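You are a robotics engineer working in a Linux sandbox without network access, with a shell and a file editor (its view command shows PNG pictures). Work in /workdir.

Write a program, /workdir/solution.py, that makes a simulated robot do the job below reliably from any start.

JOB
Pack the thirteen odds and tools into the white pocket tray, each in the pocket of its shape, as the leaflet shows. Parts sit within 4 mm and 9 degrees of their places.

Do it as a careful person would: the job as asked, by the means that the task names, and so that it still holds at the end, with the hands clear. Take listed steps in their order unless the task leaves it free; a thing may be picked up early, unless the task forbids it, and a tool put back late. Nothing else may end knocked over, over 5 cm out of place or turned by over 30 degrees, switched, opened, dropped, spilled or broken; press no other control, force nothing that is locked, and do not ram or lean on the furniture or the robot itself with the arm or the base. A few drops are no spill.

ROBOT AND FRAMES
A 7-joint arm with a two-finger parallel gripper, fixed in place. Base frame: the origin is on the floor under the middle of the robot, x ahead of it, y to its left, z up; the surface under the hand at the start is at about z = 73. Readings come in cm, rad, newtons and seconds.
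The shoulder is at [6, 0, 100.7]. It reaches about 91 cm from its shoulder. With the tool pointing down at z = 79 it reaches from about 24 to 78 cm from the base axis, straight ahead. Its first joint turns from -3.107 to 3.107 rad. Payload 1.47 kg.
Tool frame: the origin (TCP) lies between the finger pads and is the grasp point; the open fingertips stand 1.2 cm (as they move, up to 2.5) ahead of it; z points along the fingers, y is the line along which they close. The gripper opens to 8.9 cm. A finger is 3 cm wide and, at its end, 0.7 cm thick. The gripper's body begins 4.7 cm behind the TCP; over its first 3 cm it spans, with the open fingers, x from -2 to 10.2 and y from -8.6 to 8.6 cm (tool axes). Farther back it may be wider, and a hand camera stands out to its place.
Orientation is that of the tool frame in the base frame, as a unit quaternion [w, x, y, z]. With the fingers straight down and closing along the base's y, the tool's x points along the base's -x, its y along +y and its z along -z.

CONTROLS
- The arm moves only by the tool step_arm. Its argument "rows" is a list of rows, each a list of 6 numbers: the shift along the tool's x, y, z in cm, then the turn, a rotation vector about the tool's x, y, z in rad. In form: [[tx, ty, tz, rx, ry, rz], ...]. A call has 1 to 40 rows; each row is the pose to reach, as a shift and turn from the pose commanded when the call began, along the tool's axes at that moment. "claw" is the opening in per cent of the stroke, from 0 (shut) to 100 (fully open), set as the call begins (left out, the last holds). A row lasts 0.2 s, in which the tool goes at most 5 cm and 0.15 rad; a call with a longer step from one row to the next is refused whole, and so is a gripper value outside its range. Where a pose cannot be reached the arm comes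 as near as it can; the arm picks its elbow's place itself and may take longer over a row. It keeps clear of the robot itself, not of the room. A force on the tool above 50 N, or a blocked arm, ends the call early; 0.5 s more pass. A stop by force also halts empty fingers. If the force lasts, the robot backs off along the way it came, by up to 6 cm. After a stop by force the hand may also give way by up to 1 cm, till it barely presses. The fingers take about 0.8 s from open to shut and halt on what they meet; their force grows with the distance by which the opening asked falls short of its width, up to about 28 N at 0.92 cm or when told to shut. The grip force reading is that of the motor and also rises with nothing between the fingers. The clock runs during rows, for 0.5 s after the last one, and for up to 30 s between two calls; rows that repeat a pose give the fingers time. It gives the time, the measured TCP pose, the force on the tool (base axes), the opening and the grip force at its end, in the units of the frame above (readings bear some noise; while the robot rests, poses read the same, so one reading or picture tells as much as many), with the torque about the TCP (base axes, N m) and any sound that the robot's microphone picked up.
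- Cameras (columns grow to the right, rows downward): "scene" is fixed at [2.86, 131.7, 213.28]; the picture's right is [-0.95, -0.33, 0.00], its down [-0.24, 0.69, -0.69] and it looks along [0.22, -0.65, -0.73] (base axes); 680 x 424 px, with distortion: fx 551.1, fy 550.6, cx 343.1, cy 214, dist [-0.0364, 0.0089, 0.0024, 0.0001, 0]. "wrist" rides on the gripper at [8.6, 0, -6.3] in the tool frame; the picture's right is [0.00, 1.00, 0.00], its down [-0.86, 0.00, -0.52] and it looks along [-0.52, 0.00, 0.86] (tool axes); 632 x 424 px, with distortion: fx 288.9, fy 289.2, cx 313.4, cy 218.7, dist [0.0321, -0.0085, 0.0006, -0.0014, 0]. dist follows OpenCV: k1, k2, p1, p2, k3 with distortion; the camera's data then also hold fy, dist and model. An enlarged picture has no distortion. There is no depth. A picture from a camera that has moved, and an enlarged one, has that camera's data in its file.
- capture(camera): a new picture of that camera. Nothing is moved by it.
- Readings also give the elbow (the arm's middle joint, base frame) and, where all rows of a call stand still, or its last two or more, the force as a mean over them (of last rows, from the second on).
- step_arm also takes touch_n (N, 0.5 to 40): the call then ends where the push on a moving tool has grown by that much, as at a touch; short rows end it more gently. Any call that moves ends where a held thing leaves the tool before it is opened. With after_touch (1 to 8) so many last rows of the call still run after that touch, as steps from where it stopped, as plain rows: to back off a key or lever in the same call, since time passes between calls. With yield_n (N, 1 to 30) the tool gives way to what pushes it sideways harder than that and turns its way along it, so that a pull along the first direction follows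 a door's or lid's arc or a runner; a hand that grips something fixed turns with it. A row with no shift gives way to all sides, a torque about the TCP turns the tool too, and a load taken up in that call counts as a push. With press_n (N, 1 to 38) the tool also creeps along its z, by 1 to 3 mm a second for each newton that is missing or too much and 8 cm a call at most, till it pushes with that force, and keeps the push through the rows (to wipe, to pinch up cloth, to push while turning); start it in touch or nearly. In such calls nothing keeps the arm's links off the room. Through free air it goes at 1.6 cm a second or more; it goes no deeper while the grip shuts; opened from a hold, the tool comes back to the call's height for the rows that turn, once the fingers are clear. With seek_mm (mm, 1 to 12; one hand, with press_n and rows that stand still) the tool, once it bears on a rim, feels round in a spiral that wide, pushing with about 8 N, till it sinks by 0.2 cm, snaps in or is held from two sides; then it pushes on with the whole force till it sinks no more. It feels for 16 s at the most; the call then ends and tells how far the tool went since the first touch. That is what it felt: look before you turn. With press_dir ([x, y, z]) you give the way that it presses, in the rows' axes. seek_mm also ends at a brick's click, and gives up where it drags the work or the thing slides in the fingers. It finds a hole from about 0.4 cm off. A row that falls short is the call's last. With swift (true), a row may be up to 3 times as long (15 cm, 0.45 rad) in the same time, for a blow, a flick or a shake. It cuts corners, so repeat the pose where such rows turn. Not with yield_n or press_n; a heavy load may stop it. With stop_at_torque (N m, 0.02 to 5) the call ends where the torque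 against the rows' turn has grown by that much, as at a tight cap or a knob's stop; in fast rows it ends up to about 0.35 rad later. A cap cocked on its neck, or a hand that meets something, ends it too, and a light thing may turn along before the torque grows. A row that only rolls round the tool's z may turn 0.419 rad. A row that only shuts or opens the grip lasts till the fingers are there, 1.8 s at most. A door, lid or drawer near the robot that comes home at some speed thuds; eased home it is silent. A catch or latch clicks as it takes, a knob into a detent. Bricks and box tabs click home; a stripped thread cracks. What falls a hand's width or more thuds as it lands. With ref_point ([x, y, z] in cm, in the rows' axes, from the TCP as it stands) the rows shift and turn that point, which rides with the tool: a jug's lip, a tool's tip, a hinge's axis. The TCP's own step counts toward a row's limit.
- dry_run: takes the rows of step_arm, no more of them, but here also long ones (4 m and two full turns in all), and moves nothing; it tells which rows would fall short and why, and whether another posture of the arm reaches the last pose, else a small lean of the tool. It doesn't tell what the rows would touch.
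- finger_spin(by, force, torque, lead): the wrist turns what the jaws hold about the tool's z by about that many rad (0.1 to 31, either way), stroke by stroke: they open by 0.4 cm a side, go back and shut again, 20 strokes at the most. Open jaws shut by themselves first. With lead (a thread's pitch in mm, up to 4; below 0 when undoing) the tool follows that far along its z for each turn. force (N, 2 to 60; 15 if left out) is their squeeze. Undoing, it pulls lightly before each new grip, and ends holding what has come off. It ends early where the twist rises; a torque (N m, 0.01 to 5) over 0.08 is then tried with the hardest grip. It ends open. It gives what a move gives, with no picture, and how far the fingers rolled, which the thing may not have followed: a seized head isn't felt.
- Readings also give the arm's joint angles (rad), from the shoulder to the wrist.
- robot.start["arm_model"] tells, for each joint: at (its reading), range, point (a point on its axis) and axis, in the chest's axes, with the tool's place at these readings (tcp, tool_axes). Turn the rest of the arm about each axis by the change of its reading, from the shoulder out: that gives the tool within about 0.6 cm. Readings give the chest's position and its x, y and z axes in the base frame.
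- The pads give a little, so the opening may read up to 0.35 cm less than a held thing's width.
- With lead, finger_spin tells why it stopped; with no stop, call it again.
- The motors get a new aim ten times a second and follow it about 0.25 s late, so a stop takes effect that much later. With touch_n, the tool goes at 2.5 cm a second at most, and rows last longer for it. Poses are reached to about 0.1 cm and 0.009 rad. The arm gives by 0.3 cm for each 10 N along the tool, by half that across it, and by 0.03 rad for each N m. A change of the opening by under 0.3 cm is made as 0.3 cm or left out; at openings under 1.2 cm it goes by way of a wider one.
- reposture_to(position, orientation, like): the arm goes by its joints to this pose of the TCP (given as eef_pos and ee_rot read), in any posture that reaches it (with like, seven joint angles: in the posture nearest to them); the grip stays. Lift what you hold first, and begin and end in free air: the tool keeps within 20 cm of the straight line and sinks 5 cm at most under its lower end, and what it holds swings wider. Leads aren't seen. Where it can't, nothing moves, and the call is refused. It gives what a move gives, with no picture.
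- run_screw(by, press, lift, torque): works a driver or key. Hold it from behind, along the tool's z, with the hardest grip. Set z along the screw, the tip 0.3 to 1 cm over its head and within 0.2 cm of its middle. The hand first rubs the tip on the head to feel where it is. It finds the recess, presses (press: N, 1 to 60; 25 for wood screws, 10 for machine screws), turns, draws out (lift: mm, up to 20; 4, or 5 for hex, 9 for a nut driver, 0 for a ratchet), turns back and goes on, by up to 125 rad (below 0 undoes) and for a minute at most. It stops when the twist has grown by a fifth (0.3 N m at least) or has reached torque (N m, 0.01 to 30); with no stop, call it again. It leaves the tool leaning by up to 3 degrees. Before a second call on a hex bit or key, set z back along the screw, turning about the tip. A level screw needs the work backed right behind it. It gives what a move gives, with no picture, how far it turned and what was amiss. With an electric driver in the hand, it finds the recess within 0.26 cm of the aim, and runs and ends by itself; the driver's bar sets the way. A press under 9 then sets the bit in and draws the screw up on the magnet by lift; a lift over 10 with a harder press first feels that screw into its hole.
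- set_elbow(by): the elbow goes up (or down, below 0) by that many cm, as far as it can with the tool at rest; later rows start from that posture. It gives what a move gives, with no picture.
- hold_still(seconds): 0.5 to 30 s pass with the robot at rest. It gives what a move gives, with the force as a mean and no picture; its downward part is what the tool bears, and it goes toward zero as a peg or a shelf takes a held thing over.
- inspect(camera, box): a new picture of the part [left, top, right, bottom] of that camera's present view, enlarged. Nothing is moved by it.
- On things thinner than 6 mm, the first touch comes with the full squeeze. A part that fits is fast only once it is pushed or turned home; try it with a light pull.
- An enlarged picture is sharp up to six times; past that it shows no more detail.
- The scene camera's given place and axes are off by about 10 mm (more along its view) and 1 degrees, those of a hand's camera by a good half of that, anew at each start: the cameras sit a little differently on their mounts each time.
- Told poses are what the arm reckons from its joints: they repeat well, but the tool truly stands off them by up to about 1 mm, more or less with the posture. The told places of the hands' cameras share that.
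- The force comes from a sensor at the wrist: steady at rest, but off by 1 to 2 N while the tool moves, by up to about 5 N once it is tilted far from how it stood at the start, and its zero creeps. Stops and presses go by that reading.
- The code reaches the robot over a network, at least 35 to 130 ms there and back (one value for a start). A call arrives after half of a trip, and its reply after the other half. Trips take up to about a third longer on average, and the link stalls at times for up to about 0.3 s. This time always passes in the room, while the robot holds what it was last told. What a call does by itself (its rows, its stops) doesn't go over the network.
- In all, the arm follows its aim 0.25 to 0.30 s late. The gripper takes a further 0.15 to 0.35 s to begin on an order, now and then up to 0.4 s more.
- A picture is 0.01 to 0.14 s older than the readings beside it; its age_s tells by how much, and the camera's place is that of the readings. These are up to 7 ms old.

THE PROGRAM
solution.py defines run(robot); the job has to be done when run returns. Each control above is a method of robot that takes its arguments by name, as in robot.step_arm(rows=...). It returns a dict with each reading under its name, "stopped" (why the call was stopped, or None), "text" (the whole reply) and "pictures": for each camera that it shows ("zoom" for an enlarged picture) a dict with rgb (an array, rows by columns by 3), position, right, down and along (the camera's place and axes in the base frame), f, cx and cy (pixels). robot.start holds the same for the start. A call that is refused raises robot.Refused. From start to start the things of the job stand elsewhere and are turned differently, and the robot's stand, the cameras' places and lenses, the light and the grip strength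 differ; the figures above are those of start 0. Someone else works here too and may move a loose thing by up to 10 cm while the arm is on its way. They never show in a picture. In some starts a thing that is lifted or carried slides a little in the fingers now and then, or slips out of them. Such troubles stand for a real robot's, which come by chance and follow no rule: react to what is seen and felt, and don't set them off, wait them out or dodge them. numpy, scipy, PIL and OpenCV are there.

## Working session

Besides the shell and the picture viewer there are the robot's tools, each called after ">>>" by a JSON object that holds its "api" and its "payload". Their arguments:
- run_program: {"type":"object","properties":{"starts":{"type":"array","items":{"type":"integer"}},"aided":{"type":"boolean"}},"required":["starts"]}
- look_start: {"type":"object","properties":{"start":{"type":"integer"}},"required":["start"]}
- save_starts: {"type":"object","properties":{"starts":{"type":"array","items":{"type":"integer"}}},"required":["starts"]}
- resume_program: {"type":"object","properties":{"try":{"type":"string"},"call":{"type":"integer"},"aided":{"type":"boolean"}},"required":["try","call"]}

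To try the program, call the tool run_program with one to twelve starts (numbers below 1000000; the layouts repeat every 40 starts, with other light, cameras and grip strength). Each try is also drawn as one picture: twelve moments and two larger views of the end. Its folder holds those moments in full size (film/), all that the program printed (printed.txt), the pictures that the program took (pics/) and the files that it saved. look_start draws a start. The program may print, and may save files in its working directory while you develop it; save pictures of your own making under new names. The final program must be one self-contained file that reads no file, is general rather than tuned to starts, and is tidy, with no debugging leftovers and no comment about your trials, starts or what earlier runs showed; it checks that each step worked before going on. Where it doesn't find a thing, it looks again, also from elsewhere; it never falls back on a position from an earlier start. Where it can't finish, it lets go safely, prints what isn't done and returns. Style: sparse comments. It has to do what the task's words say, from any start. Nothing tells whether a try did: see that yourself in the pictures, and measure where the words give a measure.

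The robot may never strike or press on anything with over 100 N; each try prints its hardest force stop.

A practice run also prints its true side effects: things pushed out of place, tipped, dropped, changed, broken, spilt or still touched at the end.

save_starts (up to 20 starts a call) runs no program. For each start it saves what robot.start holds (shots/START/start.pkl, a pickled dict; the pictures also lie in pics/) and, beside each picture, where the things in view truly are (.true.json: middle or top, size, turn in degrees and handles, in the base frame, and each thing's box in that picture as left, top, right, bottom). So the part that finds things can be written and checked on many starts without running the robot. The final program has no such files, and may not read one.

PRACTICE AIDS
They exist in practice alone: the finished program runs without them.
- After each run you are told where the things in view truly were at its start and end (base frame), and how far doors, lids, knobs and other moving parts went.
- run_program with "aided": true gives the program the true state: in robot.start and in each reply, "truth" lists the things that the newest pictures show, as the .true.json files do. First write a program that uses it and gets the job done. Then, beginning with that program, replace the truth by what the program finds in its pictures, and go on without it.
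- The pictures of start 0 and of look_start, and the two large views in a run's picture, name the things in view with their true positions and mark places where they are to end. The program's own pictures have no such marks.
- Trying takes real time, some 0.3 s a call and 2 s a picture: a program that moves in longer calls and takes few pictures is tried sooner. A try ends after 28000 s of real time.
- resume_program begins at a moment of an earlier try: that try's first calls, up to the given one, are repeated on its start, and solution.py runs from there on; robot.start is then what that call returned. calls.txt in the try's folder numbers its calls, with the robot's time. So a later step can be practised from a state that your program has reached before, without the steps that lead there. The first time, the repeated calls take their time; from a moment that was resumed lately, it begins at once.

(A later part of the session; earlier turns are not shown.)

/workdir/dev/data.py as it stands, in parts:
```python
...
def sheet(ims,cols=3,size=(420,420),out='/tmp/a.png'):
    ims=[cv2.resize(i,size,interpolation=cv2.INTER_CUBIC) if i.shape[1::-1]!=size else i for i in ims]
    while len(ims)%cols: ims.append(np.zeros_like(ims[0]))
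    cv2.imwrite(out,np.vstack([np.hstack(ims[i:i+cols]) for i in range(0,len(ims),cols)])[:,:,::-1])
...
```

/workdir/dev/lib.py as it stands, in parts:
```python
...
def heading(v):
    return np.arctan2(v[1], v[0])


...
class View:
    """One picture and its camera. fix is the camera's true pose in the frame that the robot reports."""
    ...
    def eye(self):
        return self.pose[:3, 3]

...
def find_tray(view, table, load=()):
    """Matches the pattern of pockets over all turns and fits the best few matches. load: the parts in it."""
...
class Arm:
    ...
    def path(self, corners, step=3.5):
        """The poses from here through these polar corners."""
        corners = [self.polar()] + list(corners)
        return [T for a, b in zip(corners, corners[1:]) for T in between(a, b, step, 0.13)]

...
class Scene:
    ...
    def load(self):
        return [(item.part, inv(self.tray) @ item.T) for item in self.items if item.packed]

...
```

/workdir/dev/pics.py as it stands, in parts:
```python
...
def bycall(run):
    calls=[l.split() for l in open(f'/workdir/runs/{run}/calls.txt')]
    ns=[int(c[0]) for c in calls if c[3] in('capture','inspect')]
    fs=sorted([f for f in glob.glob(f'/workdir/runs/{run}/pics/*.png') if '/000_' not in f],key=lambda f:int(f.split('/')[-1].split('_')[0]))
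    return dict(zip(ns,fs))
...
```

>>> {"api": "run_program", "payload": {"starts": [332,333,334,335,336,337,338,339,340,341]}}

```text
start 332: the program ran to its end; ended at 582 s after 426 calls; force stops 0; side effects: none; picture: runs/053_start332/film.png
truly, at the start (base frame, cm): white pocket tray middle [40.8, 25.7, 74.1], turned 42.0 degrees; green screwdriver middle [24.3, 59.9, 74.2], turned 48.0 degrees; short red brush middle [76.2, 19.4, 73.9], turned -69.0 degrees; blue marker middle [28.5, 55.5, 74.0], turned -122.0 degrees; porcelain fuse holder middle [59.3, -2.1, 74.2], turned -14.0 degrees; orange timer middle [51.4, 3.0, 74.5], turned 17.0 degrees; round black buzzer middle [65.6, 24.7, 74.0], turned 128.0 degrees; white phone charger middle [54.7, 43.5, 74.4], turned -179.0 degrees; yellow transformer middle [64.6, 15.9, 74.8], turned 75.0 degrees; dark red scent bottle middle [36.3, 51.0, 76.4], turned 80.0 degrees; teal block battery middle [28.6, 37.4, 75.4], turned 72.0 degrees; tall blue capacitor middle [20.1, 45.9, 75.1], turned 159.0 degrees; tall blue capacitor middle [57.5, 37.0, 75.1], turned 79.0 degrees; round silver motor middle [21.2, 35.3, 75.6], turned -47.0 degrees
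truly, at the end (base frame, cm): white pocket tray middle [40.8, 25.7, 74.1], turned 42.0 degrees; green screwdriver middle [41.8, 15.5, 75.1], turned 42.0 degrees; short red brush middle [48.7, 27.4, 75.3], turned 42.0 degrees; blue marker middle [38.0, 17.7, 75.3], turned 42.0 degrees; porcelain fuse holder middle [53.4, 26.1, 75.2], turned 43.0 degrees; orange timer middle [32.0, 19.3, 75.6], turned 9.0 degrees; round black buzzer middle [37.3, 24.4, 75.2], turned 126.0 degrees; white phone charger middle [43.0, 29.3, 75.4], turned 42.0 degrees; yellow transformer middle [48.3, 34.0, 75.7], turned 42.0 degrees; dark red scent bottle middle [27.7, 23.7, 77.0], turned 43.0 degrees; teal block battery middle [32.0, 27.7, 76.0], turned 133.0 degrees; tall blue capacitor middle [39.7, 34.8, 75.7], turned -139.0 degrees; tall blue capacitor middle [35.9, 31.2, 75.7], turned 41.0 degrees; round silver motor middle [44.2, 38.8, 76.2], turned -49.0 degrees; leaflet middle [69.5, 50.3, 86.3], turned -48.0 degrees

start 333: the program ran to its end; ended at 514 s after 387 calls; force stops 0; side effects: none; picture: runs/053_start333/film.png
truly, at the start (base frame, cm): white pocket tray middle [49.0, 23.3, 74.1], turned -43.0 degrees; green screwdriver middle [28.7, 31.3, 74.2], turned 47.0 degrees; short red brush middle [68.8, -3.8, 73.9], turned 45.0 degrees; blue marker middle [30.1, 15.8, 74.0], turned 120.0 degrees; porcelain fuse holder middle [75.9, 6.1, 74.2], turned 122.0 degrees; orange timer middle [44.3, 4.4, 74.5], turned 48.0 degrees; round black buzzer middle [50.3, -6.2, 74.0], turned -159.0 degrees; white phone charger middle [25.1, 45.9, 74.4], turned -157.0 degrees; yellow transformer middle [59.2, -0.8, 74.8], turned -11.0 degrees;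 dark red scent bottle middle [42.6, 46.5, 76.4], turned -73.0 degrees; teal block battery middle [32.4, 43.8, 75.4], turned 84.0 degrees; tall blue capacitor middle [10.4, 38.9, 75.1], turned -149.0 degrees; tall blue capacitor middle [65.8, 29.6, 75.1], turned -112.0 degrees; round silver motor middle [22.2, 31.5, 75.6], turned 136.0 degrees
truly, at the end (base frame, cm): white pocket tray middle [49.1, 23.4, 74.1], turned -43.0 degrees; green screwdriver middle [39.1, 21.5, 75.1], turned -43.0 degrees; short red brush middle [51.6, 15.5, 75.3], turned -43.0 degrees; blue marker middle [41.0, 25.6, 75.3], turned -43.0 degrees; porcelain fuse holder middle [50.4, 10.9, 75.2], turned 137.0 degrees; orange timer middle [42.0, 31.6, 75.6], turned 47.0 degrees; round black buzzer middle [47.4, 26.7, 75.2], turned -157.0 degrees; white phone charger middle [52.9, 21.5, 75.4], turned -43.0 degrees; yellow transformer middle [58.1, 16.6, 75.7], turned -43.0 degrees; dark red scent bottle middle [46.2, 36.4, 77.0], turned -43.0 degrees; teal block battery middle [50.4, 32.2, 76.0], turned 46.0 degrees; tall blue capacitor middle [54.2, 28.7, 75.7], turned 138.0 degrees; tall blue capacitor middle [58.0, 25.2, 75.7], turned -44.0 degrees; round silver motor middle [62.3, 21.1, 76.2], turned 137.0 degrees; leaflet middle [68.7, 47.7, 86.3], turned -48.0 degrees

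start 334: the program ran to its end; ended at 555 s after 408 calls; force stops 0; side effects: none; picture: runs/053_start334/film.png
truly, at the start (base frame, cm): white pocket tray middle [50.2, 32.3, 74.1], turned -55.0 degrees; green screwdriver middle [13.8, 49.3, 74.2], turned -161.0 degrees; short red brush middle [80.8, 13.2, 73.9], turned -139.0 degrees; blue marker middle [37.4, 53.8, 74.0], turned 86.0 degrees; porcelain fuse holder middle [53.9, 4.1, 74.2], turned 179.0 degrees; orange timer middle [62.8, -4.2, 74.5], turned -65.0 degrees; round black buzzer middle [70.0, 15.2, 74.0], turned 28.0 degrees; white phone charger middle [33.4, 64.4, 74.4], turned 109.0 degrees; yellow transformer middle [64.6, 6.9, 74.8], turned 19.0 degrees; dark red scent bottle middle [25.6, 40.4, 76.4], turned -68.0 degrees; teal block battery middle [19.6, 44.1, 75.4], turned 132.0 degrees; tall blue capacitor middle [17.4, 39.6, 75.1], turned 21.0 degrees; tall blue capacitor middle [39.2, 14.2, 75.1], turned 114.0 degrees; round silver motor middle [32.1, 23.0, 75.6], turned -116.0 degrees; leaflet middle [66.7, 57.4, 86.3], turned -35.0 degrees
truly, at the end (base frame, cm): white pocket tray middle [50.3, 32.3, 74.1], turned -55.0 degrees; green screwdriver middle [40.1, 32.6, 75.1], turned -55.0 degrees; short red brush middle [51.0, 24.3, 75.3], turned -55.0 degrees; blue marker middle [42.7, 36.2, 75.3], turned -55.0 degrees; porcelain fuse holder middle [49.0, 19.8, 75.2], turned -55.0 degrees; orange timer middle [45.0, 41.8, 75.6], turned -115.0 degrees; round black buzzer middle [49.3, 36.0, 75.2], turned 32.0 degrees; white phone charger middle [53.6, 29.8, 75.4], turned -55.0 degrees; yellow transformer middle [57.7, 23.8, 75.7], turned 125.0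 degrees; dark red scent bottle middle [50.1, 45.7, 77.0], turned -55.0 degrees; teal block battery middle [53.4, 40.8, 76.0], turned 35.0 degrees; tall blue capacitor middle [56.3, 36.5, 75.7], turned -56.0 degrees; tall blue capacitor middle [59.4, 32.4, 75.7], turned 125.0 degrees; round silver motor middle [62.8, 27.5, 76.2], turned -111.0 degrees; leaflet middle [66.7, 57.4, 86.3], turned -35.0 degrees

start 335: the program ran to its end; ended at 492 s after 380 calls; force stops 0; side effects: none; picture: runs/053_start335/film.png
truly, at the start (base frame, cm): white pocket tray middle [43.5, 42.1, 74.1], turned -45.0 degrees; green screwdriver middle [24.7, 66.4, 74.2], turned -142.0 degrees; short red brush middle [70.3, 27.5, 73.9], turned 126.0 degrees; blue marker middle [27.3, 35.6, 74.0], turned 140.0 degrees; porcelain fuse holder middle [59.0, 14.4, 74.2], turned -5.0 degrees; orange timer middle [44.2, 16.9, 74.5], turned 26.0 degrees; round black buzzer middle [77.6, 42.7, 74.0], turned -17.0 degrees; white phone charger middle [12.4, 48.1, 74.4], turned -139.0 degrees; yellow transformer middle [54.8, 20.7, 74.8], turned -142.0 degrees; dark red scent bottle middle [65.4, 37.6, 76.4], turned 59.0 degrees; teal block battery middle [11.3, 68.3, 75.4], turned 110.0 degrees; tall blue capacitor middle [22.5, 51.0, 75.1], turned 32.0 degrees; tall blue capacitor middle [60.8, 33.1, 75.1], turned -150.0 degrees; round silver motor middle [16.2, 54.2, 75.6], turned -37.0 degrees; stub aerial middle [3.2, 69.6, 76.5], turned -45.0 degrees
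truly, at the end (base frame, cm): white pocket tray middle [43.5, 42.1, 74.1], turned -45.0 degrees; green screwdriver middle [33.5, 40.4, 75.1], turned -46.0 degrees; short red brush middle [45.8, 34.2, 75.3], turned -45.0 degrees; blue marker middle [35.4, 44.6, 75.3], turned -45.0 degrees; porcelain fuse holder middle [44.5, 29.6, 75.2], turned -44.0 degrees; orange timer middle [36.7, 50.6, 75.6], turned 15.0 degrees; round black buzzer middle [41.8, 45.4, 75.2], turned -18.0 degrees; white phone charger middle [47.2, 40.1, 75.4], turned -45.0 degrees; yellow transformer middle [52.3, 35.1, 75.7], turned 135.0 degrees; dark red scent bottle middle [41.1, 55.1, 77.0], turned 135.0 degrees; teal block battery middle [45.1, 51.0, 76.0], turned 45.0 degrees; tall blue capacitor middle [48.8, 47.4, 75.7], turned 135.0 degrees; tall blue capacitor middle [52.5, 43.7, 75.7], turned 137.0 degrees; round silver motor middle [56.7, 39.4, 76.2], turned -38.0 degrees; leaflet middle [59.4, 69.9, 86.3], turned -38.0 degrees

start 336: the program ran to its end; ended at 503 s after 384 calls; force stops 0; side effects: none; picture: runs/053_start336/film.png
truly, at the start (base frame, cm): white pocket tray middle [42.4, 32.0, 74.1], turned -124.0 degrees; green screwdriver middle [31.9, 62.4, 74.2], turned 17.0 degrees; short red brush middle [85.5, 19.0, 73.9], turned -122.0 degrees; blue marker middle [55.4, 48.4, 74.0], turned 138.0 degrees; porcelain fuse holder middle [68.3, 1.2, 74.2], turned -119.0 degrees; orange timer middle [63.6, 11.6, 74.5], turned -30.0 degrees; round black buzzer middle [66.1, 20.2, 74.0], turned -121.0 degrees; white phone charger middle [26.1, 41.0, 74.4], turned -38.0 degrees; yellow transformer middle [50.1, 8.8, 74.8], turned 7.0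 degrees; dark red scent bottle middle [13.8, 52.1, 76.4], turned -110.0 degrees; teal block battery middle [34.3, 49.2, 75.4], turned 115.0 degrees; tall blue capacitor middle [15.2, 41.2, 75.1], turned 114.0 degrees; tall blue capacitor middle [58.3, 15.6, 75.1], turned -36.0 degrees; round silver motor middle [19.4, 34.1, 75.6], turned 83.0 degrees; stub aerial middle [6.7, 59.0, 76.5], turned -45.0 degrees; white radio knob middle [2.5, 66.1, 73.9], turned -45.0 degrees
truly, at the end (base frame, cm): white pocket tray middle [42.4, 32.0, 74.1], turned -124.0 degrees; green screwdriver middle [38.9, 41.5, 75.1], turned -123.0 degrees; short red brush middle [35.2, 28.6, 75.3], turned -124.0 degrees; blue marker middle [43.2, 40.5, 75.3], turned -124.0 degrees; porcelain fuse holder middle [30.3, 28.8, 75.2], turned -124.0 degrees; orange timer middle [49.4, 40.4, 75.6], turned -34.0 degrees; round black buzzer middle [45.4, 34.2, 75.2], turned -125.0 degrees; white phone charger middle [41.2, 28.1, 75.4], turned -124.0 degrees; yellow transformer middle [37.1, 22.1, 75.7], turned 56.0 degrees; dark red scent bottle middle [54.7, 36.9, 77.0], turned -124.0 degrees; teal block battery middle [51.5, 32.3, 76.0], turned -34.0 degrees; tall blue capacitor middle [48.6, 27.8, 75.7], turned 53.0 degrees; tall blue capacitor middle [45.6, 23.7, 75.7], turned 56.0 degrees; round silver motor middle [42.2, 18.6, 76.2], turned 80.0 degrees; leaflet middle [71.2, 54.2, 86.3], turned -51.0 degrees; stub aerial middle [6.7, 59.0, 76.5], turned -45.0 degrees

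start 337: the program ran to its end; ended at 489 s after 390 calls; force stops 0; side effects: none; picture: runs/053_start337/film.png
truly, at the start (base frame, cm): white pocket tray middle [50.6, 26.9, 74.1], turned 126.0 degrees; green screwdriver middle [26.7, 51.1, 74.2], turned 28.0 degrees; short red brush middle [46.5, 3.4, 73.9], turned -80.0 degrees; blue marker middle [32.4, 45.8, 74.0], turned -133.0 degrees; porcelain fuse holder middle [60.5, -1.3, 74.2], turned 54.0 degrees; orange timer middle [67.3, 7.1, 74.5], turned -99.0 degrees; round black buzzer middle [84.2, 16.2, 74.0], turned 35.0 degrees; white phone charger middle [24.9, 24.2, 74.4], turned -110.0 degrees; yellow transformer middle [68.2, -5.4, 74.8], turned -94.0 degrees; dark red scent bottle middle [22.5, 35.6, 76.4], turned 23.0 degrees; teal block battery middle [34.3, 42.4, 75.4], turned -131.0 degrees; tall blue capacitor middle [11.2, 31.6, 75.1], turned 89.0 degrees; tall blue capacitor middle [34.8, 11.1, 75.1], turned -70.0 degrees; round silver motor middle [28.3, 16.8, 75.6], turned 168.0 degrees
truly, at the end (base frame, cm): white pocket tray middle [50.6, 26.9, 74.1], turned 126.0 degrees; green screwdriver middle [60.6, 27.0, 75.2], turned 127.0 degrees; short red brush middle [49.7, 35.0, 75.3], turned 126.0 degrees; blue marker middle [58.3, 23.3, 75.3], turned 126.0 degrees; porcelain fuse holder middle [51.7, 39.4, 75.2], turned 126.0 degrees; orange timer middle [56.1, 17.5, 75.6], turned -84.0 degrees; round black buzzer middle [51.8, 23.4, 75.2], turned 41.0 degrees; white phone charger middle [47.3, 29.4, 75.4], turned 126.0 degrees; yellow transformer middle [43.1, 35.2, 75.7], turned -54.0 degrees; dark red scent bottle middle [51.3, 13.7, 77.0], turned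 -54.0 degrees; teal block battery middle [47.8, 18.3, 76.0], turned -144.0 degrees; tall blue capacitor middle [41.6, 26.9, 75.7], turned 128.0 degrees; tall blue capacitor middle [44.8, 22.6, 75.7], turned -54.0 degrees; round silver motor middle [38.1, 31.6, 76.2], turned 175.0 degrees; leaflet middle [71.2, 47.5, 86.3], turned -40.0 degrees

start 338: the program ran to its end; ended at 484 s after 378 calls; force stops 0; side effects: none; picture: runs/053_start338/film.png
truly, at the start (base frame, cm): white pocket tray middle [47.0, 31.5, 74.1], turned -45.0 degrees; green screwdriver middle [39.5, 65.1, 74.2], turned 40.0 degrees; short red brush middle [73.8, 13.7, 73.9], turned -149.0 degrees; blue marker middle [16.5, 52.3, 74.0], turned -132.0 degrees; porcelain fuse holder middle [58.1, -2.9, 74.2], turned -42.0 degrees; orange timer middle [54.1, 8.9, 74.5], turned -125.0 degrees; round black buzzer middle [62.3, 14.0, 74.0], turned 84.0 degrees; white phone charger middle [24.0, 40.2, 74.4], turned -173.0 degrees; yellow transformer middle [27.8, 27.6, 74.8], turned 176.0 degrees; dark red scent bottle middle [43.2, 55.8, 76.4], turned 39.0 degrees; teal block battery middle [24.5, 59.7, 75.4], turned 24.0 degrees; tall blue capacitor middle [67.2, 35.0, 75.1], turned -7.0 degrees; tall blue capacitor middle [41.5, 12.7, 75.1], turned -162.0 degrees; round silver motor middle [54.4, 48.2, 75.6], turned 58.0 degrees
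truly, at the end (base frame, cm): white pocket tray middle [47.0, 31.5, 74.1], turned -45.0 degrees; green screwdriver middle [36.9, 30.0, 75.1], turned -45.0 degrees; short red brush middle [49.1, 23.8, 75.3], turned -45.0 degrees; blue marker middle [39.0, 33.9, 75.3], turned -45.0 degrees; porcelain fuse holder middle [48.0, 19.0, 75.2], turned -45.0 degrees; orange timer middle [40.2, 40.0, 75.6], turned -135.0 degrees; round black buzzer middle [45.5, 34.9, 75.2], turned 85.0 degrees; white phone charger middle [50.7, 29.6, 75.4], turned -45.0 degrees; yellow transformer middle [55.8, 24.4, 75.7], turned 135.0 degrees; dark red scent bottle middle [44.5, 44.6, 77.0], turned -45.0 degrees; teal block battery middle [48.5, 40.4, 76.0], turned 45.0 degrees; tall blue capacitor middle [56.0, 33.0, 75.7], turned -46.0 degrees; tall blue capacitor middle [52.4, 36.8, 75.7], turned 135.0 degrees; round silver motor middle [60.2, 28.8, 76.2], turned 58.0 degrees; leaflet middle [73.5, 52.7, 86.3], turned -38.0 degrees

start 339: the program ran to its end; ended at 501 s after 393 calls; force stops 0; side effects: none; picture: runs/053_start339/film.png
truly, at the start (base frame, cm): white pocket tray middle [44.6, -3.6, 74.1], turned -88.0 degrees; green screwdriver middle [32.9, 31.9, 74.2], turned 49.0 degrees; short red brush middle [34.8, -40.0, 73.9], turned 164.0 degrees; blue marker middle [56.3, 20.9, 74.0], turned 1.0 degrees; porcelain fuse holder middle [35.6, -27.3, 74.2], turned 74.0 degrees; orange timer middle [48.2, -35.1, 74.5], turned 50.0 degrees; round black buzzer middle [64.3, -17.0, 74.0], turned 114.0 degrees; white phone charger middle [35.8, 20.4, 74.4], turned -134.0 degrees; yellow transformer middle [29.2, -13.3, 74.8], turned -179.0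 degrees; dark red scent bottle middle [63.2, 5.1, 76.4], turned -47.0 degrees; teal block battery middle [54.2, 27.8, 75.4], turned -37.0 degrees; tall blue capacitor middle [65.0, 29.7, 75.1], turned 94.0 degrees; tall blue capacitor middle [45.1, -45.6, 75.1], turned -2.0 degrees; round silver motor middle [26.4, -2.1, 75.6], turned -75.0 degrees; leaflet middle [79.8, -6.6, 86.3], turned -87.0 degrees; stub aerial middle [36.5, 42.0, 76.5], turned -90.0 degrees
truly, at the end (base frame, cm): white pocket tray middle [44.6, -3.6, 74.1], turned -88.0 degrees; green screwdriver middle [36.3, 2.3, 75.1], turned -89.0 degrees; short red brush middle [40.9, -10.5, 75.3], turned -88.0 degrees; blue marker middle [40.5, 3.7, 75.3], turned -88.0 degrees; porcelain fuse holder middle [36.7, -13.3, 75.2], turned 92.0 degrees; orange timer middle [45.5, 7.2, 75.6], turned 59.0 degrees; round black buzzer middle [45.8, -0.2, 75.2], turned 116.0 degrees; white phone charger middle [46.0, -7.6, 75.4], turned -88.0 degrees; yellow transformer middle [46.1, -14.8, 75.7], turned 91.0 degrees; dark red scent bottle middle [51.8, 7.5, 77.0], turned 91.0 degrees; teal block battery middle [51.9, 1.9, 76.0], turned 2.0 degrees; tall blue capacitor middle [52.1, -8.7, 75.7], turned 93.0 degrees; tall blue capacitor middle [52.0, -3.5, 75.7], turned -88.0 degrees; round silver motor middle [52.4, -14.6, 76.2], turned -73.0 degrees; leaflet middle [79.8, -6.6, 86.3], turned -87.0 degrees; stub aerial middle [36.5, 42.0, 76.5], turned -90.0 degrees

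start 340: the program ran to its end; ended at 666 s after 479 calls; force stops 0; side effects: none; picture: runs/053_start340/film.png
truly, at the start (base frame, cm): white pocket tray middle [50.6, 35.0, 74.1], turned -45.0 degrees; green screwdriver middle [25.1, 59.0, 74.2], turned 53.0 degrees; short red brush middle [54.5, 7.9, 73.9], turned 114.0 degrees; blue marker middle [38.1, 70.5, 74.0], turned -143.0 degrees; porcelain fuse holder middle [70.7, 6.7, 74.2], turned 61.0 degrees; orange timer middle [64.9, -1.9, 74.5], turned 121.0 degrees; round black buzzer middle [73.0, 21.9, 74.0], turned 90.0 degrees; white phone charger middle [25.8, 42.0, 74.4], turned 15.0 degrees; yellow transformer middle [62.0, 15.2, 74.8], turned -159.0 degrees; dark red scent bottle middle [52.0, 54.1, 76.4], turned -88.0 degrees; teal block battery middle [31.5, 53.7, 75.4], turned 30.0 degrees; tall blue capacitor middle [28.8, 34.7, 75.1], turned -170.0 degrees; tall blue capacitor middle [36.0, 23.2, 75.1], turned 108.0 degrees; round silver motor middle [17.5, 48.2, 75.6], turned 29.0 degrees; stub aerial middle [10.3, 62.6, 76.5], turned -45.0 degrees; brass thumb nut middle [-0.4, 64.7, 73.7], turned -45.0 degrees
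truly, at the end (base frame, cm): white pocket tray middle [47.0, 34.2, 74.1], turned -29.0 degrees; green screwdriver middle [37.8, 30.0, 75.1], turned -29.0 degrees; short red brush middle [51.1, 27.5, 75.3], turned -29.0 degrees; blue marker middle [38.7, 34.4, 75.3], turned -28.0 degrees; porcelain fuse holder middle [51.6, 22.5, 75.2], turned -28.0 degrees; orange timer middle [38.2, 40.4, 75.6], turned 151.0 degrees; round black buzzer middle [44.6, 37.0, 75.2], turned 107.0 degrees; white phone charger middle [51.1, 33.4, 75.4], turned -29.0 degrees; yellow transformer middle [57.5, 30.0, 75.7], turned 152.0 degrees; dark red scent bottle middle [40.9, 46.0, 77.0], turned 152.0 degrees; teal block battery middle [45.9, 43.3, 76.0], turned 61.0 degrees; tall blue capacitor middle [50.5, 40.8, 75.7], turned 152.0 degrees; tall blue capacitor middle [55.1, 38.4, 75.7], turned 154.0 degrees; round silver motor middle [60.4, 35.4, 76.2], turned 31.0 degrees; leaflet middle [79.9, 53.2, 86.3], turned -37.0 degrees; stub aerial middle [10.3, 62.6, 76.5], turned -45.0 degrees

start 341: the program ran to its end; ended at 595 s after 453 calls; force stops 0; side effects: none; picture: runs/053_start341/film.png
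truly, at the start (base frame, cm): white pocket tray middle [39.9, 38.4, 74.1], turned -41.0 degrees; green screwdriver middle [20.3, 68.9, 74.2], turned -143.0 degrees; short red brush middle [61.4, 16.2, 73.9], turned -24.0 degrees; blue marker middle [36.3, 64.9, 74.0], turned -50.0 degrees; porcelain fuse holder middle [30.3, 23.3, 74.2], turned -66.0 degrees; orange timer middle [65.2, 30.5, 74.5], turned -26.0 degrees; round black buzzer middle [53.2, 49.0, 74.0], turned -177.0 degrees; white phone charger middle [3.2, 52.7, 74.4], turned -126.0 degrees; yellow transformer middle [51.1, 16.2, 74.8], turned -71.0 degrees; dark red scent bottle middle [36.1, 74.8, 76.4], turned 49.0 degrees; teal block battery middle [12.9, 60.0, 75.4], turned 62.0 degrees; tall blue capacitor middle [21.5, 33.0, 75.1], turned -34.0 degrees; tall blue capacitor middle [59.1, 41.6, 75.1], turned 167.0 degrees; round silver motor middle [16.0, 39.9, 75.6], turned 110.0 degrees; leaflet middle [62.5, 63.7, 86.3], turned -51.0 degrees
truly, at the end (base frame, cm): white pocket tray middle [39.9, 38.4, 74.1], turned -41.0 degrees; green screwdriver middle [30.0, 36.3, 75.1], turned -40.0 degrees; short red brush middle [42.7, 30.7, 75.3], turned -41.0 degrees; blue marker middle [31.6, 40.3, 75.3], turned -41.0 degrees; porcelain fuse holder middle [41.8, 25.9, 75.2], turned -41.0 degrees; orange timer middle [32.5, 46.4, 75.6], turned -41.0 degrees; round black buzzer middle [38.2, 41.5, 75.2], turned 157.0 degrees; white phone charger middle [43.8, 36.8, 75.4], turned -41.0 degrees; yellow transformer middle [49.1, 32.1, 75.7], turned -40.0 degrees; dark red scent bottle middle [36.4, 51.3, 77.0], turned 139.0 degrees; teal block battery middle [40.8, 47.5, 76.0], turned 49.0 degrees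; tall blue capacitor middle [44.7, 44.0, 75.7], turned -45.0 degrees; tall blue capacitor middle [48.8, 40.7, 75.7], turned 138.0 degrees; round silver motor middle [53.2, 36.7, 76.2], turned 114.0 degrees; leaflet middle [62.5, 63.7, 86.3], turned -51.0 degrees
```

```bash
cd /workdir && cat dev/ends.py dev/seq.py dev/pics.py; tail -2 dev/ends.txt; ls runs/053_start340 | head; cat runs/053_start34*/printed.txt runs/053_start33*/printed.txt; python dev/seq.py 053
```

```text
import sys; sys.path.insert(0,'/workdir/dev')
from data import *
Z=[75.1,75.3,75.3,75.2,75.6,75.2,75.4,75.7,77.0,76.0,75.7,75.7,76.2]
for line in open('/workdir/dev/ends.txt'):
    s,rest=line.split(' ',1); rows=np.array([[float(v) for v in r.split()] for r in rest.split('|')])
    T=pose((*rows[0,:2],73),(0,0,np.radians(rows[0,3]))); P=rows[1:]
    if apply(inv(T),P[10,:3])[0]>2.6: P[[10,11]]=P[[11,10]]
    D=[];A=[]
    for (name,part,x,y,turn),p,z in zip(STEPS,P,Z):
        l=apply(inv(T),p[:3]); D.append((np.linalg.norm([l[0]-x,l[1]-y,p[2]-z]),name))
        n=part.repeats or part.turns
        A.append((abs(np.degrees(wrap(np.radians(p[3]-rows[0,3])-turn,2*PI/n))) if n else 0,name))
    print(s,'worst %.2f cm (%s)'%max(D),'worst %.0f deg (%s)'%max(A))
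import sys,glob
for r in sorted(glob.glob(f'/workdir/runs/{sys.argv[1]}*')):
    calls=[l.split() for l in open(r+'/calls.txt')]
    segs=[];cur=None
    for c in calls:
        k={'step_arm':'s','capture':'c','dry_run':'d','set_elbow':'e','inspect':'i','reposture_to':'R'}.get(c[3],'?')
        if k=='e' or cur is None: cur=[int(c[0]),''];segs.append(cur)
        cur[1]+=k
    print(r[-3:],len(segs)-3,'attempts;',' '.join(f'{n}:{len(s)}' for n,s in segs[1:]))
"""sheet of a clean run's pictures by call number: pics.py RUN n1 n2 ..."""
import sys; sys.path.insert(0,'/workdir/dev')
from data import *
def bycall(run):
    calls=[l.split() for l in open(f'/workdir/runs/{run}/calls.txt')]
    ns=[int(c[0]) for c in calls if c[3] in('capture','inspect')]
    fs=sorted([f for f in glob.glob(f'/workdir/runs/{run}/pics/*.png') if '/000_' not in f],key=lambda f:int(f.split('/')[-1].split('_')[0]))
    return dict(zip(ns,fs))
if __name__=='__main__':
    F=bycall(sys.argv[1]); ims=[]
    for n in map(int,sys.argv[2:]):
        im=cv2.imread(F[n])[:,:,::-1].copy(); cv2.putText(im,str(n),(4,26),0,0.9,(255,255,0),2); ims.append(im)
    sheet(ims,4,(380,255))
320 45.4 17.7 74.1 -90|37.2 23.9 75.1 -90|41.3 10.7 75.3 -91|41.4 25.2 75.3 -91|37.1 8.3 75.2 90|46.6 28.5 75.6 -91|46.7 21.2 75.2 -176|46.6 13.8 75.4 -91|46.5 6.6 75.7 -91|52.9 28.7 77.0 90|52.8 23.0 76.0 -1|52.8 12.4 75.7 90|52.9 17.7 75.7 -90|52.8 6.5 76.2 2
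321 58.4 -20.0 74.1 -178|64.0 -11.6 75.1 -178|51.5 -16.3 75.3 -178|65.7 -15.6 75.3 -178|48.7 -12.2 75.2 -178|69.4 -20.8 75.6 152|62.0 -21.1 75.2 -179|54.6 -21.4 75.4 -178|47.3 -21.6 75.7 2|69.8 -26.9 77.0 -178|63.9 -27.1 76.0 -88|58.6 -27.4 75.7 -177|53.4 -27.6 75.7 1|47.5 -27.8 76.2 50
calls.txt
film
film.png
pics
printed.txt
solution.py
332 16 attempts; 2:2 4:24 28:24 52:24 76:24 100:26 126:29 155:24 179:28 207:24 231:28 259:19 278:26 304:28 332:34 366:30 396:24 420:7
333 14 attempts; 2:2 4:24 28:26 54:26 80:26 106:26 132:30 162:26 188:28 216:24 240:28 268:28 296:31 327:30 357:24 381:7
334 14 attempts; 2:2 4:24 28:31 59:24 83:24 107:26 133:32 165:28 193:31 224:24 248:24 272:28 300:32 332:44 376:26 402:7
335 14 attempts; 2:2 4:24 28:24 52:24 76:24 100:24 124:31 155:29 184:30 214:24 238:24 262:30 292:29 321:29 350:24 374:7
336 14 attempts; 2:2 4:24 28:26 54:24 78:24 102:26 128:29 157:24 181:29 210:24 234:26 260:29 289:33 322:30 352:26 378:7
337 14 attempts; 2:2 4:24 28:27 55:24 79:24 103:24 127:30 157:26 183:30 213:26 239:24 263:28 291:36 327:31 358:26 384:7
338 14 attempts; 2:2 4:24 28:24 52:24 76:26 102:26 128:29 157:24 181:28 209:24 233:24 257:30 287:31 318:30 348:24 372:7
339 14 attempts; 2:2 4:24 28:24 52:24 76:24 100:24 124:32 156:24 180:28 208:24 232:24 256:30 286:43 329:32 361:26 387:7
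340 16 attempts; 2:2 4:24 28:30 58:36 94:26 120:26 146:31 177:24 201:30 231:24 255:37 292:24 316:36 352:28 380:37 417:30 447:26 473:7
341 16 attempts; 2:2 4:24 28:55 83:31 114:7 121:27 148:24 172:26 198:29 227:24 251:28 279:24 303:26 329:30 359:29 388:33 421:26 447:7
```

View /workdir/runs/053_start340/film.png

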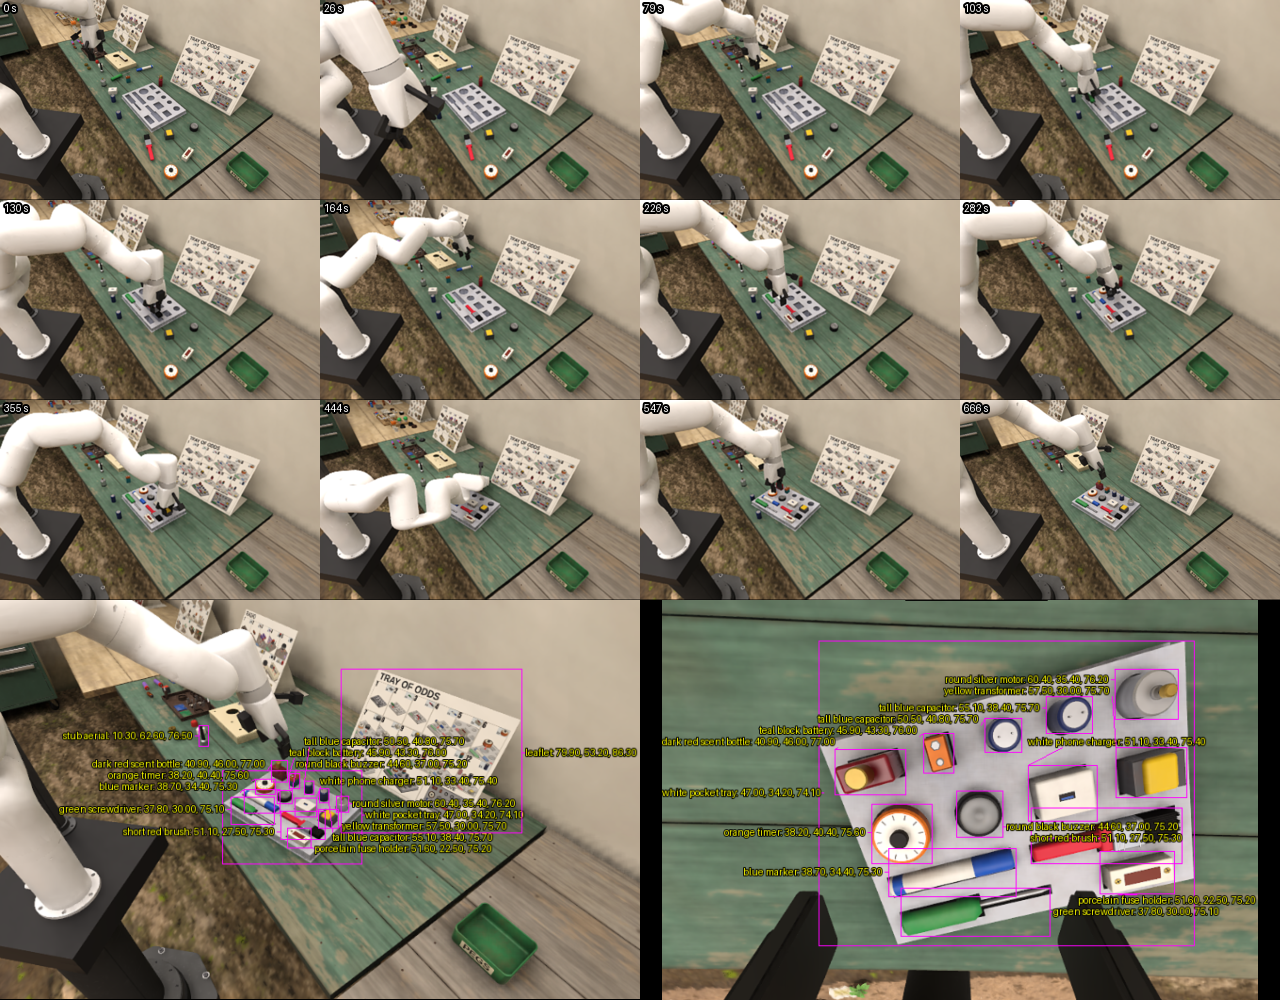

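```bash
cd /workdir && cat >> dev/ends.txt <<'E'
332 40.8 25.7 74.1 42|41.8 15.5 75.1 42|48.7 27.4 75.3 42|38.0 17.7 75.3 42|53.4 26.1 75.2 43|32.0 19.3 75.6 9|37.3 24.4 75.2 126|43.0 29.3 75.4 42|48.3 34.0 75.7 42|27.7 23.7 77.0 43|32.0 27.7 76.0 133|39.7 34.8 75.7 -139|35.9 31.2 75.7 41|44.2 38.8 76.2 -49
333 49.1 23.4 74.1 -43|39.1 21.5 75.1 -43|51.6 15.5 75.3 -43|41.0 25.6 75.3 -43|50.4 10.9 75.2 137|42.0 31.6 75.6 47|47.4 26.7 75.2 -157|52.9 21.5 75.4 -43|58.1 16.6 75.7 -43|46.2 36.4 77.0 -43|50.4 32.2 76.0 46|54.2 28.7 75.7 138|58.0 25.2 75.7 -44|62.3 21.1 76.2 137
334 50.3 32.3 74.1 -55|40.1 32.6 75.1 -55|51.0 24.3 75.3 -55|42.7 36.2 75.3 -55|49.0 19.8 75.2 -55|45.0 41.8 75.6 -115|49.3 36.0 75.2 32|53.6 29.8 75.4 -55|57.7 23.8 75.7 125|50.1 45.7 77.0 -55|53.4 40.8 76.0 35|56.3 36.5 75.7 -56|59.4 32.4 75.7 125|62.8 27.5 76.2 -111
335 43.5 42.1 74.1 -45|33.5 40.4 75.1 -46|45.8 34.2 75.3 -45|35.4 44.6 75.3 -45|44.5 29.6 75.2 -44|36.7 50.6 75.6 15|41.8 45.4 75.2 -18|47.2 40.1 75.4 -45|52.3 35.1 75.7 135|41.1 55.1 77.0 135|45.1 51.0 76.0 45|48.8 47.4 75.7 135|52.5 43.7 75.7 137|56.7 39.4 76.2 -38
336 42.4 32.0 74.1 -124|38.9 41.5 75.1 -123|35.2 28.6 75.3 -124|43.2 40.5 75.3 -124|30.3 28.8 75.2 -124|49.4 40.4 75.6 -34|45.4 34.2 75.2 -125|41.2 28.1 75.4 -124|37.1 22.1 75.7 56|54.7 36.9 77.0 -124|51.5 32.3 76.0 -34|48.6 27.8 75.7 53|45.6 23.7 75.7 56|42.2 18.6 76.2 80
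337 50.6 26.9 74.1 126|60.6 27.0 75.2 127|49.7 35.0 75.3 126|58.3 23.3 75.3 126|51.7 39.4 75.2 126|56.1 17.5 75.6 -84|51.8 23.4 75.2 41|47.3 29.4 75.4 126|43.1 35.2 75.7 -54|51.3 13.7 77.0 -54|47.8 18.3 76.0 -144|41.6 26.9 75.7 128|44.8 22.6 75.7 -54|38.1 31.6 76.2 175
338 47.0 31.5 74.1 -45|36.9 30.0 75.1 -45|49.1 23.8 75.3 -45|39.0 33.9 75.3 -45|48.0 19.0 75.2 -45|40.2 40.0 75.6 -135|45.5 34.9 75.2 85|50.7 29.6 75.4 -45|55.8 24.4 75.7 135|44.5 44.6 77.0 -45|48.5 40.4 76.0 45|56.0 33.0 75.7 -46|52.4 36.8 75.7 135|60.2 28.8 76.2 58
339 44.6 -3.6 74.1 -88|36.3 2.3 75.1 -89|40.9 -10.5 75.3 -88|40.5 3.7 75.3 -88|36.7 -13.3 75.2 92|45.5 7.2 75.6 59|45.8 -0.2 75.2 116|46.0 -7.6 75.4 -88|46.1 -14.8 75.7 91|51.8 7.5 77.0 91|51.9 1.9 76.0 2|52.1 -8.7 75.7 93|52.0 -3.5 75.7 -88|52.4 -14.6 76.2 -73
340 47.0 34.2 74.1 -29|37.8 30.0 75.1 -29|51.1 27.5 75.3 -29|38.7 34.4 75.3 -28|51.6 22.5 75.2 -28|38.2 40.4 75.6 151|44.6 37.0 75.2 107|51.1 33.4 75.4 -29|57.5 30.0 75.7 152|40.9 46.0 77.0 152|45.9 43.3 76.0 61|50.5 40.8 75.7 152|55.1 38.4 75.7 154|60.4 35.4 76.2 31
341 39.9 38.4 74.1 -41|30.0 36.3 75.1 -40|42.7 30.7 75.3 -41|31.6 40.3 75.3 -41|41.8 25.9 75.2 -41|32.5 46.4 75.6 -41|38.2 41.5 75.2 157|43.8 36.8 75.4 -41|49.1 32.1 75.7 -40|36.4 51.3 77.0 139|40.8 47.5 76.0 49|44.7 44.0 75.7 -45|48.8 40.7 75.7 138|53.2 36.7 76.2 114
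E
python dev/ends.py | tail -10; head -5 runs/053_start340/calls.txt; ls runs/053_start340/pics | head -8; ls runs/053_start340/film; cat runs/053_start340/pics/$(ls runs/053_start340/pics | grep json | sed -n 5p)
```

```text
332 worst 0.18 cm (buzzer) worst 3 deg (timer)
333 worst 0.23 cm (brush) worst 1 deg (first capacitor)
334 worst 0.15 cm (bottle) worst 1 deg (first capacitor)
335 worst 0.22 cm (brush) worst 2 deg (second capacitor)
336 worst 0.17 cm (brush) worst 3 deg (first capacitor)
337 worst 0.23 cm (bottle) worst 2 deg (second capacitor)
338 worst 0.18 cm (first capacitor) worst 1 deg (second capacitor)
339 worst 0.25 cm (screwdriver) worst 3 deg (timer)
340 worst 0.28 cm (fuse holder) worst 3 deg (second capacitor)
341 worst 0.18 cm (buzzer) worst 4 deg (first capacitor)
1 1.8 s step_arm
2 2.8 s set_elbow
3 8.1 s step_arm
4 9.1 s set_elbow
5 9.2 s capture
000_scene.json
000_scene.png
000_wrist.json
000_wrist.png
006_wrist.json
006_wrist.png
008_wrist.json
008_wrist.png
00_0s.png
01_26s.png
02_79s.png
03_103s.png
04_130s.png
05_164s.png
06_226s.png
07_282s.png
08_355s.png
09_444s.png
10_547s.png
11_666s.png
{"position": [6.62, 48.76, 113.16], "right": [0.9999, -0.0134, 0.0001], "down": [-0.0129, -0.9557, 0.2941], "along": [-0.0039, -0.2941, -0.9558], "f": 288.9, "cx": 313.4, "cy": 218.7, "fy": 289.2, "dist": [0.0321, -0.0085, 0.0006, -0.0014, 0], "model": "radial", "age_s": 0.022}
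```

```bash
cd /workdir && cat > dev/t_traytrack.py <<'E'
"""tray pose per wrist picture of a clean run (told camera poses): t_traytrack.py RUN"""
import sys; sys.path.insert(0,'/workdir/dev')
from pics import *
run=sys.argv[1]; F=bycall(run); last=None
for n,f in F.items():
    if len(sys.argv)>2 and not int(sys.argv[2])<=n<=int(sys.argv[3]): continue
    p=json.load(open(f[:-4]+'.json')); p['rgb']=cv2.imread(f)[:,:,::-1]
    if p['f']>400: continue
    v=View({k:np.array(x) if isinstance(x,list) else x for k,x in p.items()})
    fit=find_tray(v,73.0)
    if fit.support>0.5: print(n,fit.T[:3,3].round(1),round(np.degrees(heading(fit.T[:3,0]))),round(fit.support,2),'cam',v.eye.round(0))
E
python dev/t_traytrack.py 053_start340 | head -120
```

```text
5 [49.5 34.7 73.1] -45 0.93 cam [ 42.  28. 115.]
7 [49.7 34.5 73.3] -45 0.96 cam [ 30.  39. 113.]
9 [50.  34.  73.3] -45 0.96 cam [  7.  49. 113.]
11 [49.6 34.2 73. ] -45 0.77 cam [ 29.  53. 115.]
13 [49.5 34.7 73.1] -45 0.92 cam [ 52.  36. 116.]
15 [49.6 35.3 73.3] -45 0.74 cam [ 63.   9. 115.]
17 [50.1 35.5 73.6] -45 0.96 cam [ 54. -12. 113.]
19 [49.8 35.1 73.4] -45 0.97 cam [ 49.  14. 112.]
21 [51.  35.4 73.5] -45 0.95 cam [48. 25. 93.]
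23 [50.1 35.6 73.3] -45 0.92 cam [ 54.  31. 100.]
25 [50.2 34.1 73.3] -45 0.93 cam [ 47.  40. 100.]
27 [50.9 34.3 73.5] -45 0.94 cam [40. 36. 93.]
38 [49.9 34.5 73.4] -45 0.91 cam [31. 58. 90.]
47 [50.5 35.4 73.5] -45 0.72 cam [45. 29. 87.]
49 [50.5 35.4 73.5] -45 0.71 cam [44. 29. 85.]
54 [50.5 35.4 73.5] -45 0.84 cam [44. 29. 90.]
57 [50.5 35.5 73.5] -45 0.81 cam [50. 35. 90.]
62 [50.9 35.5 73.7] -45 0.65 cam [57.  1. 90.]
71 [50.7 34.2 73.5] -45 0.71 cam [48. 32. 87.]
73 [50.6 34.2 73.4] -45 0.66 cam [48. 32. 86.]
77 [50.7 34.2 73.4] -45 0.68 cam [48. 32. 86.]
81 [50.7 34.2 73.4] -45 0.7 cam [48. 32. 86.]
85 [50.7 34.2 73.4] -45 0.68 cam [48. 32. 86.]
90 [50.7 34.2 73.4] -45 0.84 cam [48. 32. 91.]
93 [50.6 34.2 73.5] -45 0.78 cam [54. 37. 91.]
109 [50.7 34.1 73.4] -45 0.66 cam [38. 42. 89.]
111 [50.7 34.1 73.4] -45 0.68 cam [38. 42. 87.]
116 [50.7 34.1 73.4] -45 0.64 cam [38. 42. 92.]
119 [50.7 34.1 73.5] -45 0.6 cam [43. 48. 92.]
135 [50.  34.8 73.5] -45 0.54 cam [57. 28. 87.]
142 [50.  34.8 73.5] -45 0.65 cam [57. 28. 90.]
145 [49.9 34.8 73.5] -45 0.62 cam [52. 34. 90.]
172 [49.9 34.6 73.5] -45 0.57 cam [48. 51. 90.]
175 [49.9 34.6 73.5] -45 0.62 cam [55. 47. 90.]
181 [49.9 34.6 73.5] -45 0.69 cam [77. 28. 92.]
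183 [49.9 34.6 73.6] -45 0.86 cam [77. 28. 86.]
187 [49.4 34.6 73.1] 134 1.0 cam [77. 28. 85.]
190 [49.9 34.5 73.4] -45 0.61 cam [53. 45. 89.]
192 [49.9 34.5 73.4] -45 0.62 cam [53. 45. 88.]
197 [49.9 34.5 73.4] -45 0.62 cam [53. 45. 92.]
200 [49.8 34.5 73.4] -45 0.57 cam [59. 41. 92.]
227 [49.9 34.8 73.5] -45 0.54 cam [60. 39. 90.]
230 [49.9 34.8 73.5] -45 0.57 cam [55. 45. 90.]
235 [50.  35.1 73.6] -45 0.63 cam [70. 18. 90.]
254 [50.5 35.5 73.6] -45 0.58 cam [60. 16. 90.]
259 [50.1 34.2 73.5] -45 0.57 cam [52. 61. 93.]
261 [50.1 34.2 73.5] -45 0.61 cam [52. 61. 91.]
271 [48.8 31.2 73.4] -35 0.54 cam [ 56.  39. 105.]
277 [47.5 32.3 73.4] -32 0.54 cam [ 55.  35. 105.]
283 [46.1 34.  73.4] -29 0.56 cam [ 54.  36. 105.]
296 [46.3 34.5 73.4] -29 0.56 cam [59. 54. 95.]
356 [69.9 65.3 72.9] 53 0.66 cam [28. 61. 90.]
360 [70.  65.1 72.9] 53 0.66 cam [27. 61. 90.]
376 [47.2 33.5 73.6] -29 0.5 cam [38. 47. 90.]
384 [47.2 33.4 73.7] -29 0.54 cam [22. 38. 90.]
392 [47.1 33.4 73.6] -29 0.52 cam [21. 40. 90.]
421 [46.4 34.  73.4] -29 0.7 cam [42. 29. 90.]
426 [46.4 34.1 73.4] -29 0.7 cam [43. 28. 90.]
428 [46.4 34.1 73.4] -29 0.7 cam [43. 28. 87.]
432 [46.4 34.1 73.5] -29 0.7 cam [43. 28. 84.]
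451 [46.4 33.7 73.6] -29 0.58 cam [20. 56. 90.]
453 [46.3 33.9 73.7] -29 0.57 cam [20. 56. 87.]
476 [46.2 34.1 73.4] -29 0.51 cam [56. 33. 99.]
479 [46.2 33.9 73.4] -29 0.53 cam [48. 43. 99.]
```

```bash
cd /workdir && sed -n 255,293p runs/053_start340/calls.txt | tr '\n' ';'; python - <<'E'
import sys; sys.path.insert(0,'/workdir/dev')
from pics import *
F=bycall('053_start340'); ns=[n for n in F if 253<=n<=300]; print(ns)
ims=[]
for n in ns[:16]:
    im=cv2.imread(F[n])[:,:,::-1].copy(); cv2.putText(im,str(n),(4,26),0,0.9,(255,255,0),2); ims.append(im)
sheet(ims,4,(400,268))
E
```

```text
255 363.1 s set_elbow;256 363.3 s dry_run;257 363.4 s dry_run;258 370.1 s step_arm;259 370.2 s capture;260 371.6 s step_arm;261 371.7 s capture;262 372.7 s step_arm;263 376.7 s step_arm;264 378.6 s step_arm;265 378.8 s capture;266 379.0 s dry_run;267 382.4 s step_arm;268 382.6 s capture;269 382.9 s dry_run;270 387.6 s step_arm;271 387.7 s capture;272 388.3 s dry_run;273 393.4 s step_arm;274 393.6 s capture;275 393.8 s dry_run;276 398.9 s step_arm;277 399.0 s capture;278 399.6 s dry_run;279 404.7 s step_arm;280 404.9 s capture;281 405.1 s dry_run;282 410.2 s step_arm;283 410.3 s capture;284 410.9 s dry_run;285 414.4 s step_arm;286 414.5 s capture;287 415.8 s step_arm;288 417.1 s step_arm;289 419.0 s step_arm;290 420.7 s step_arm;291 423.0 s step_arm;292 423.9 s set_elbow;293 424.1 s dry_run;[254, 259, 261, 265, 268, 271, 274, 277, 280, 283, 286, 296, 300]
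```

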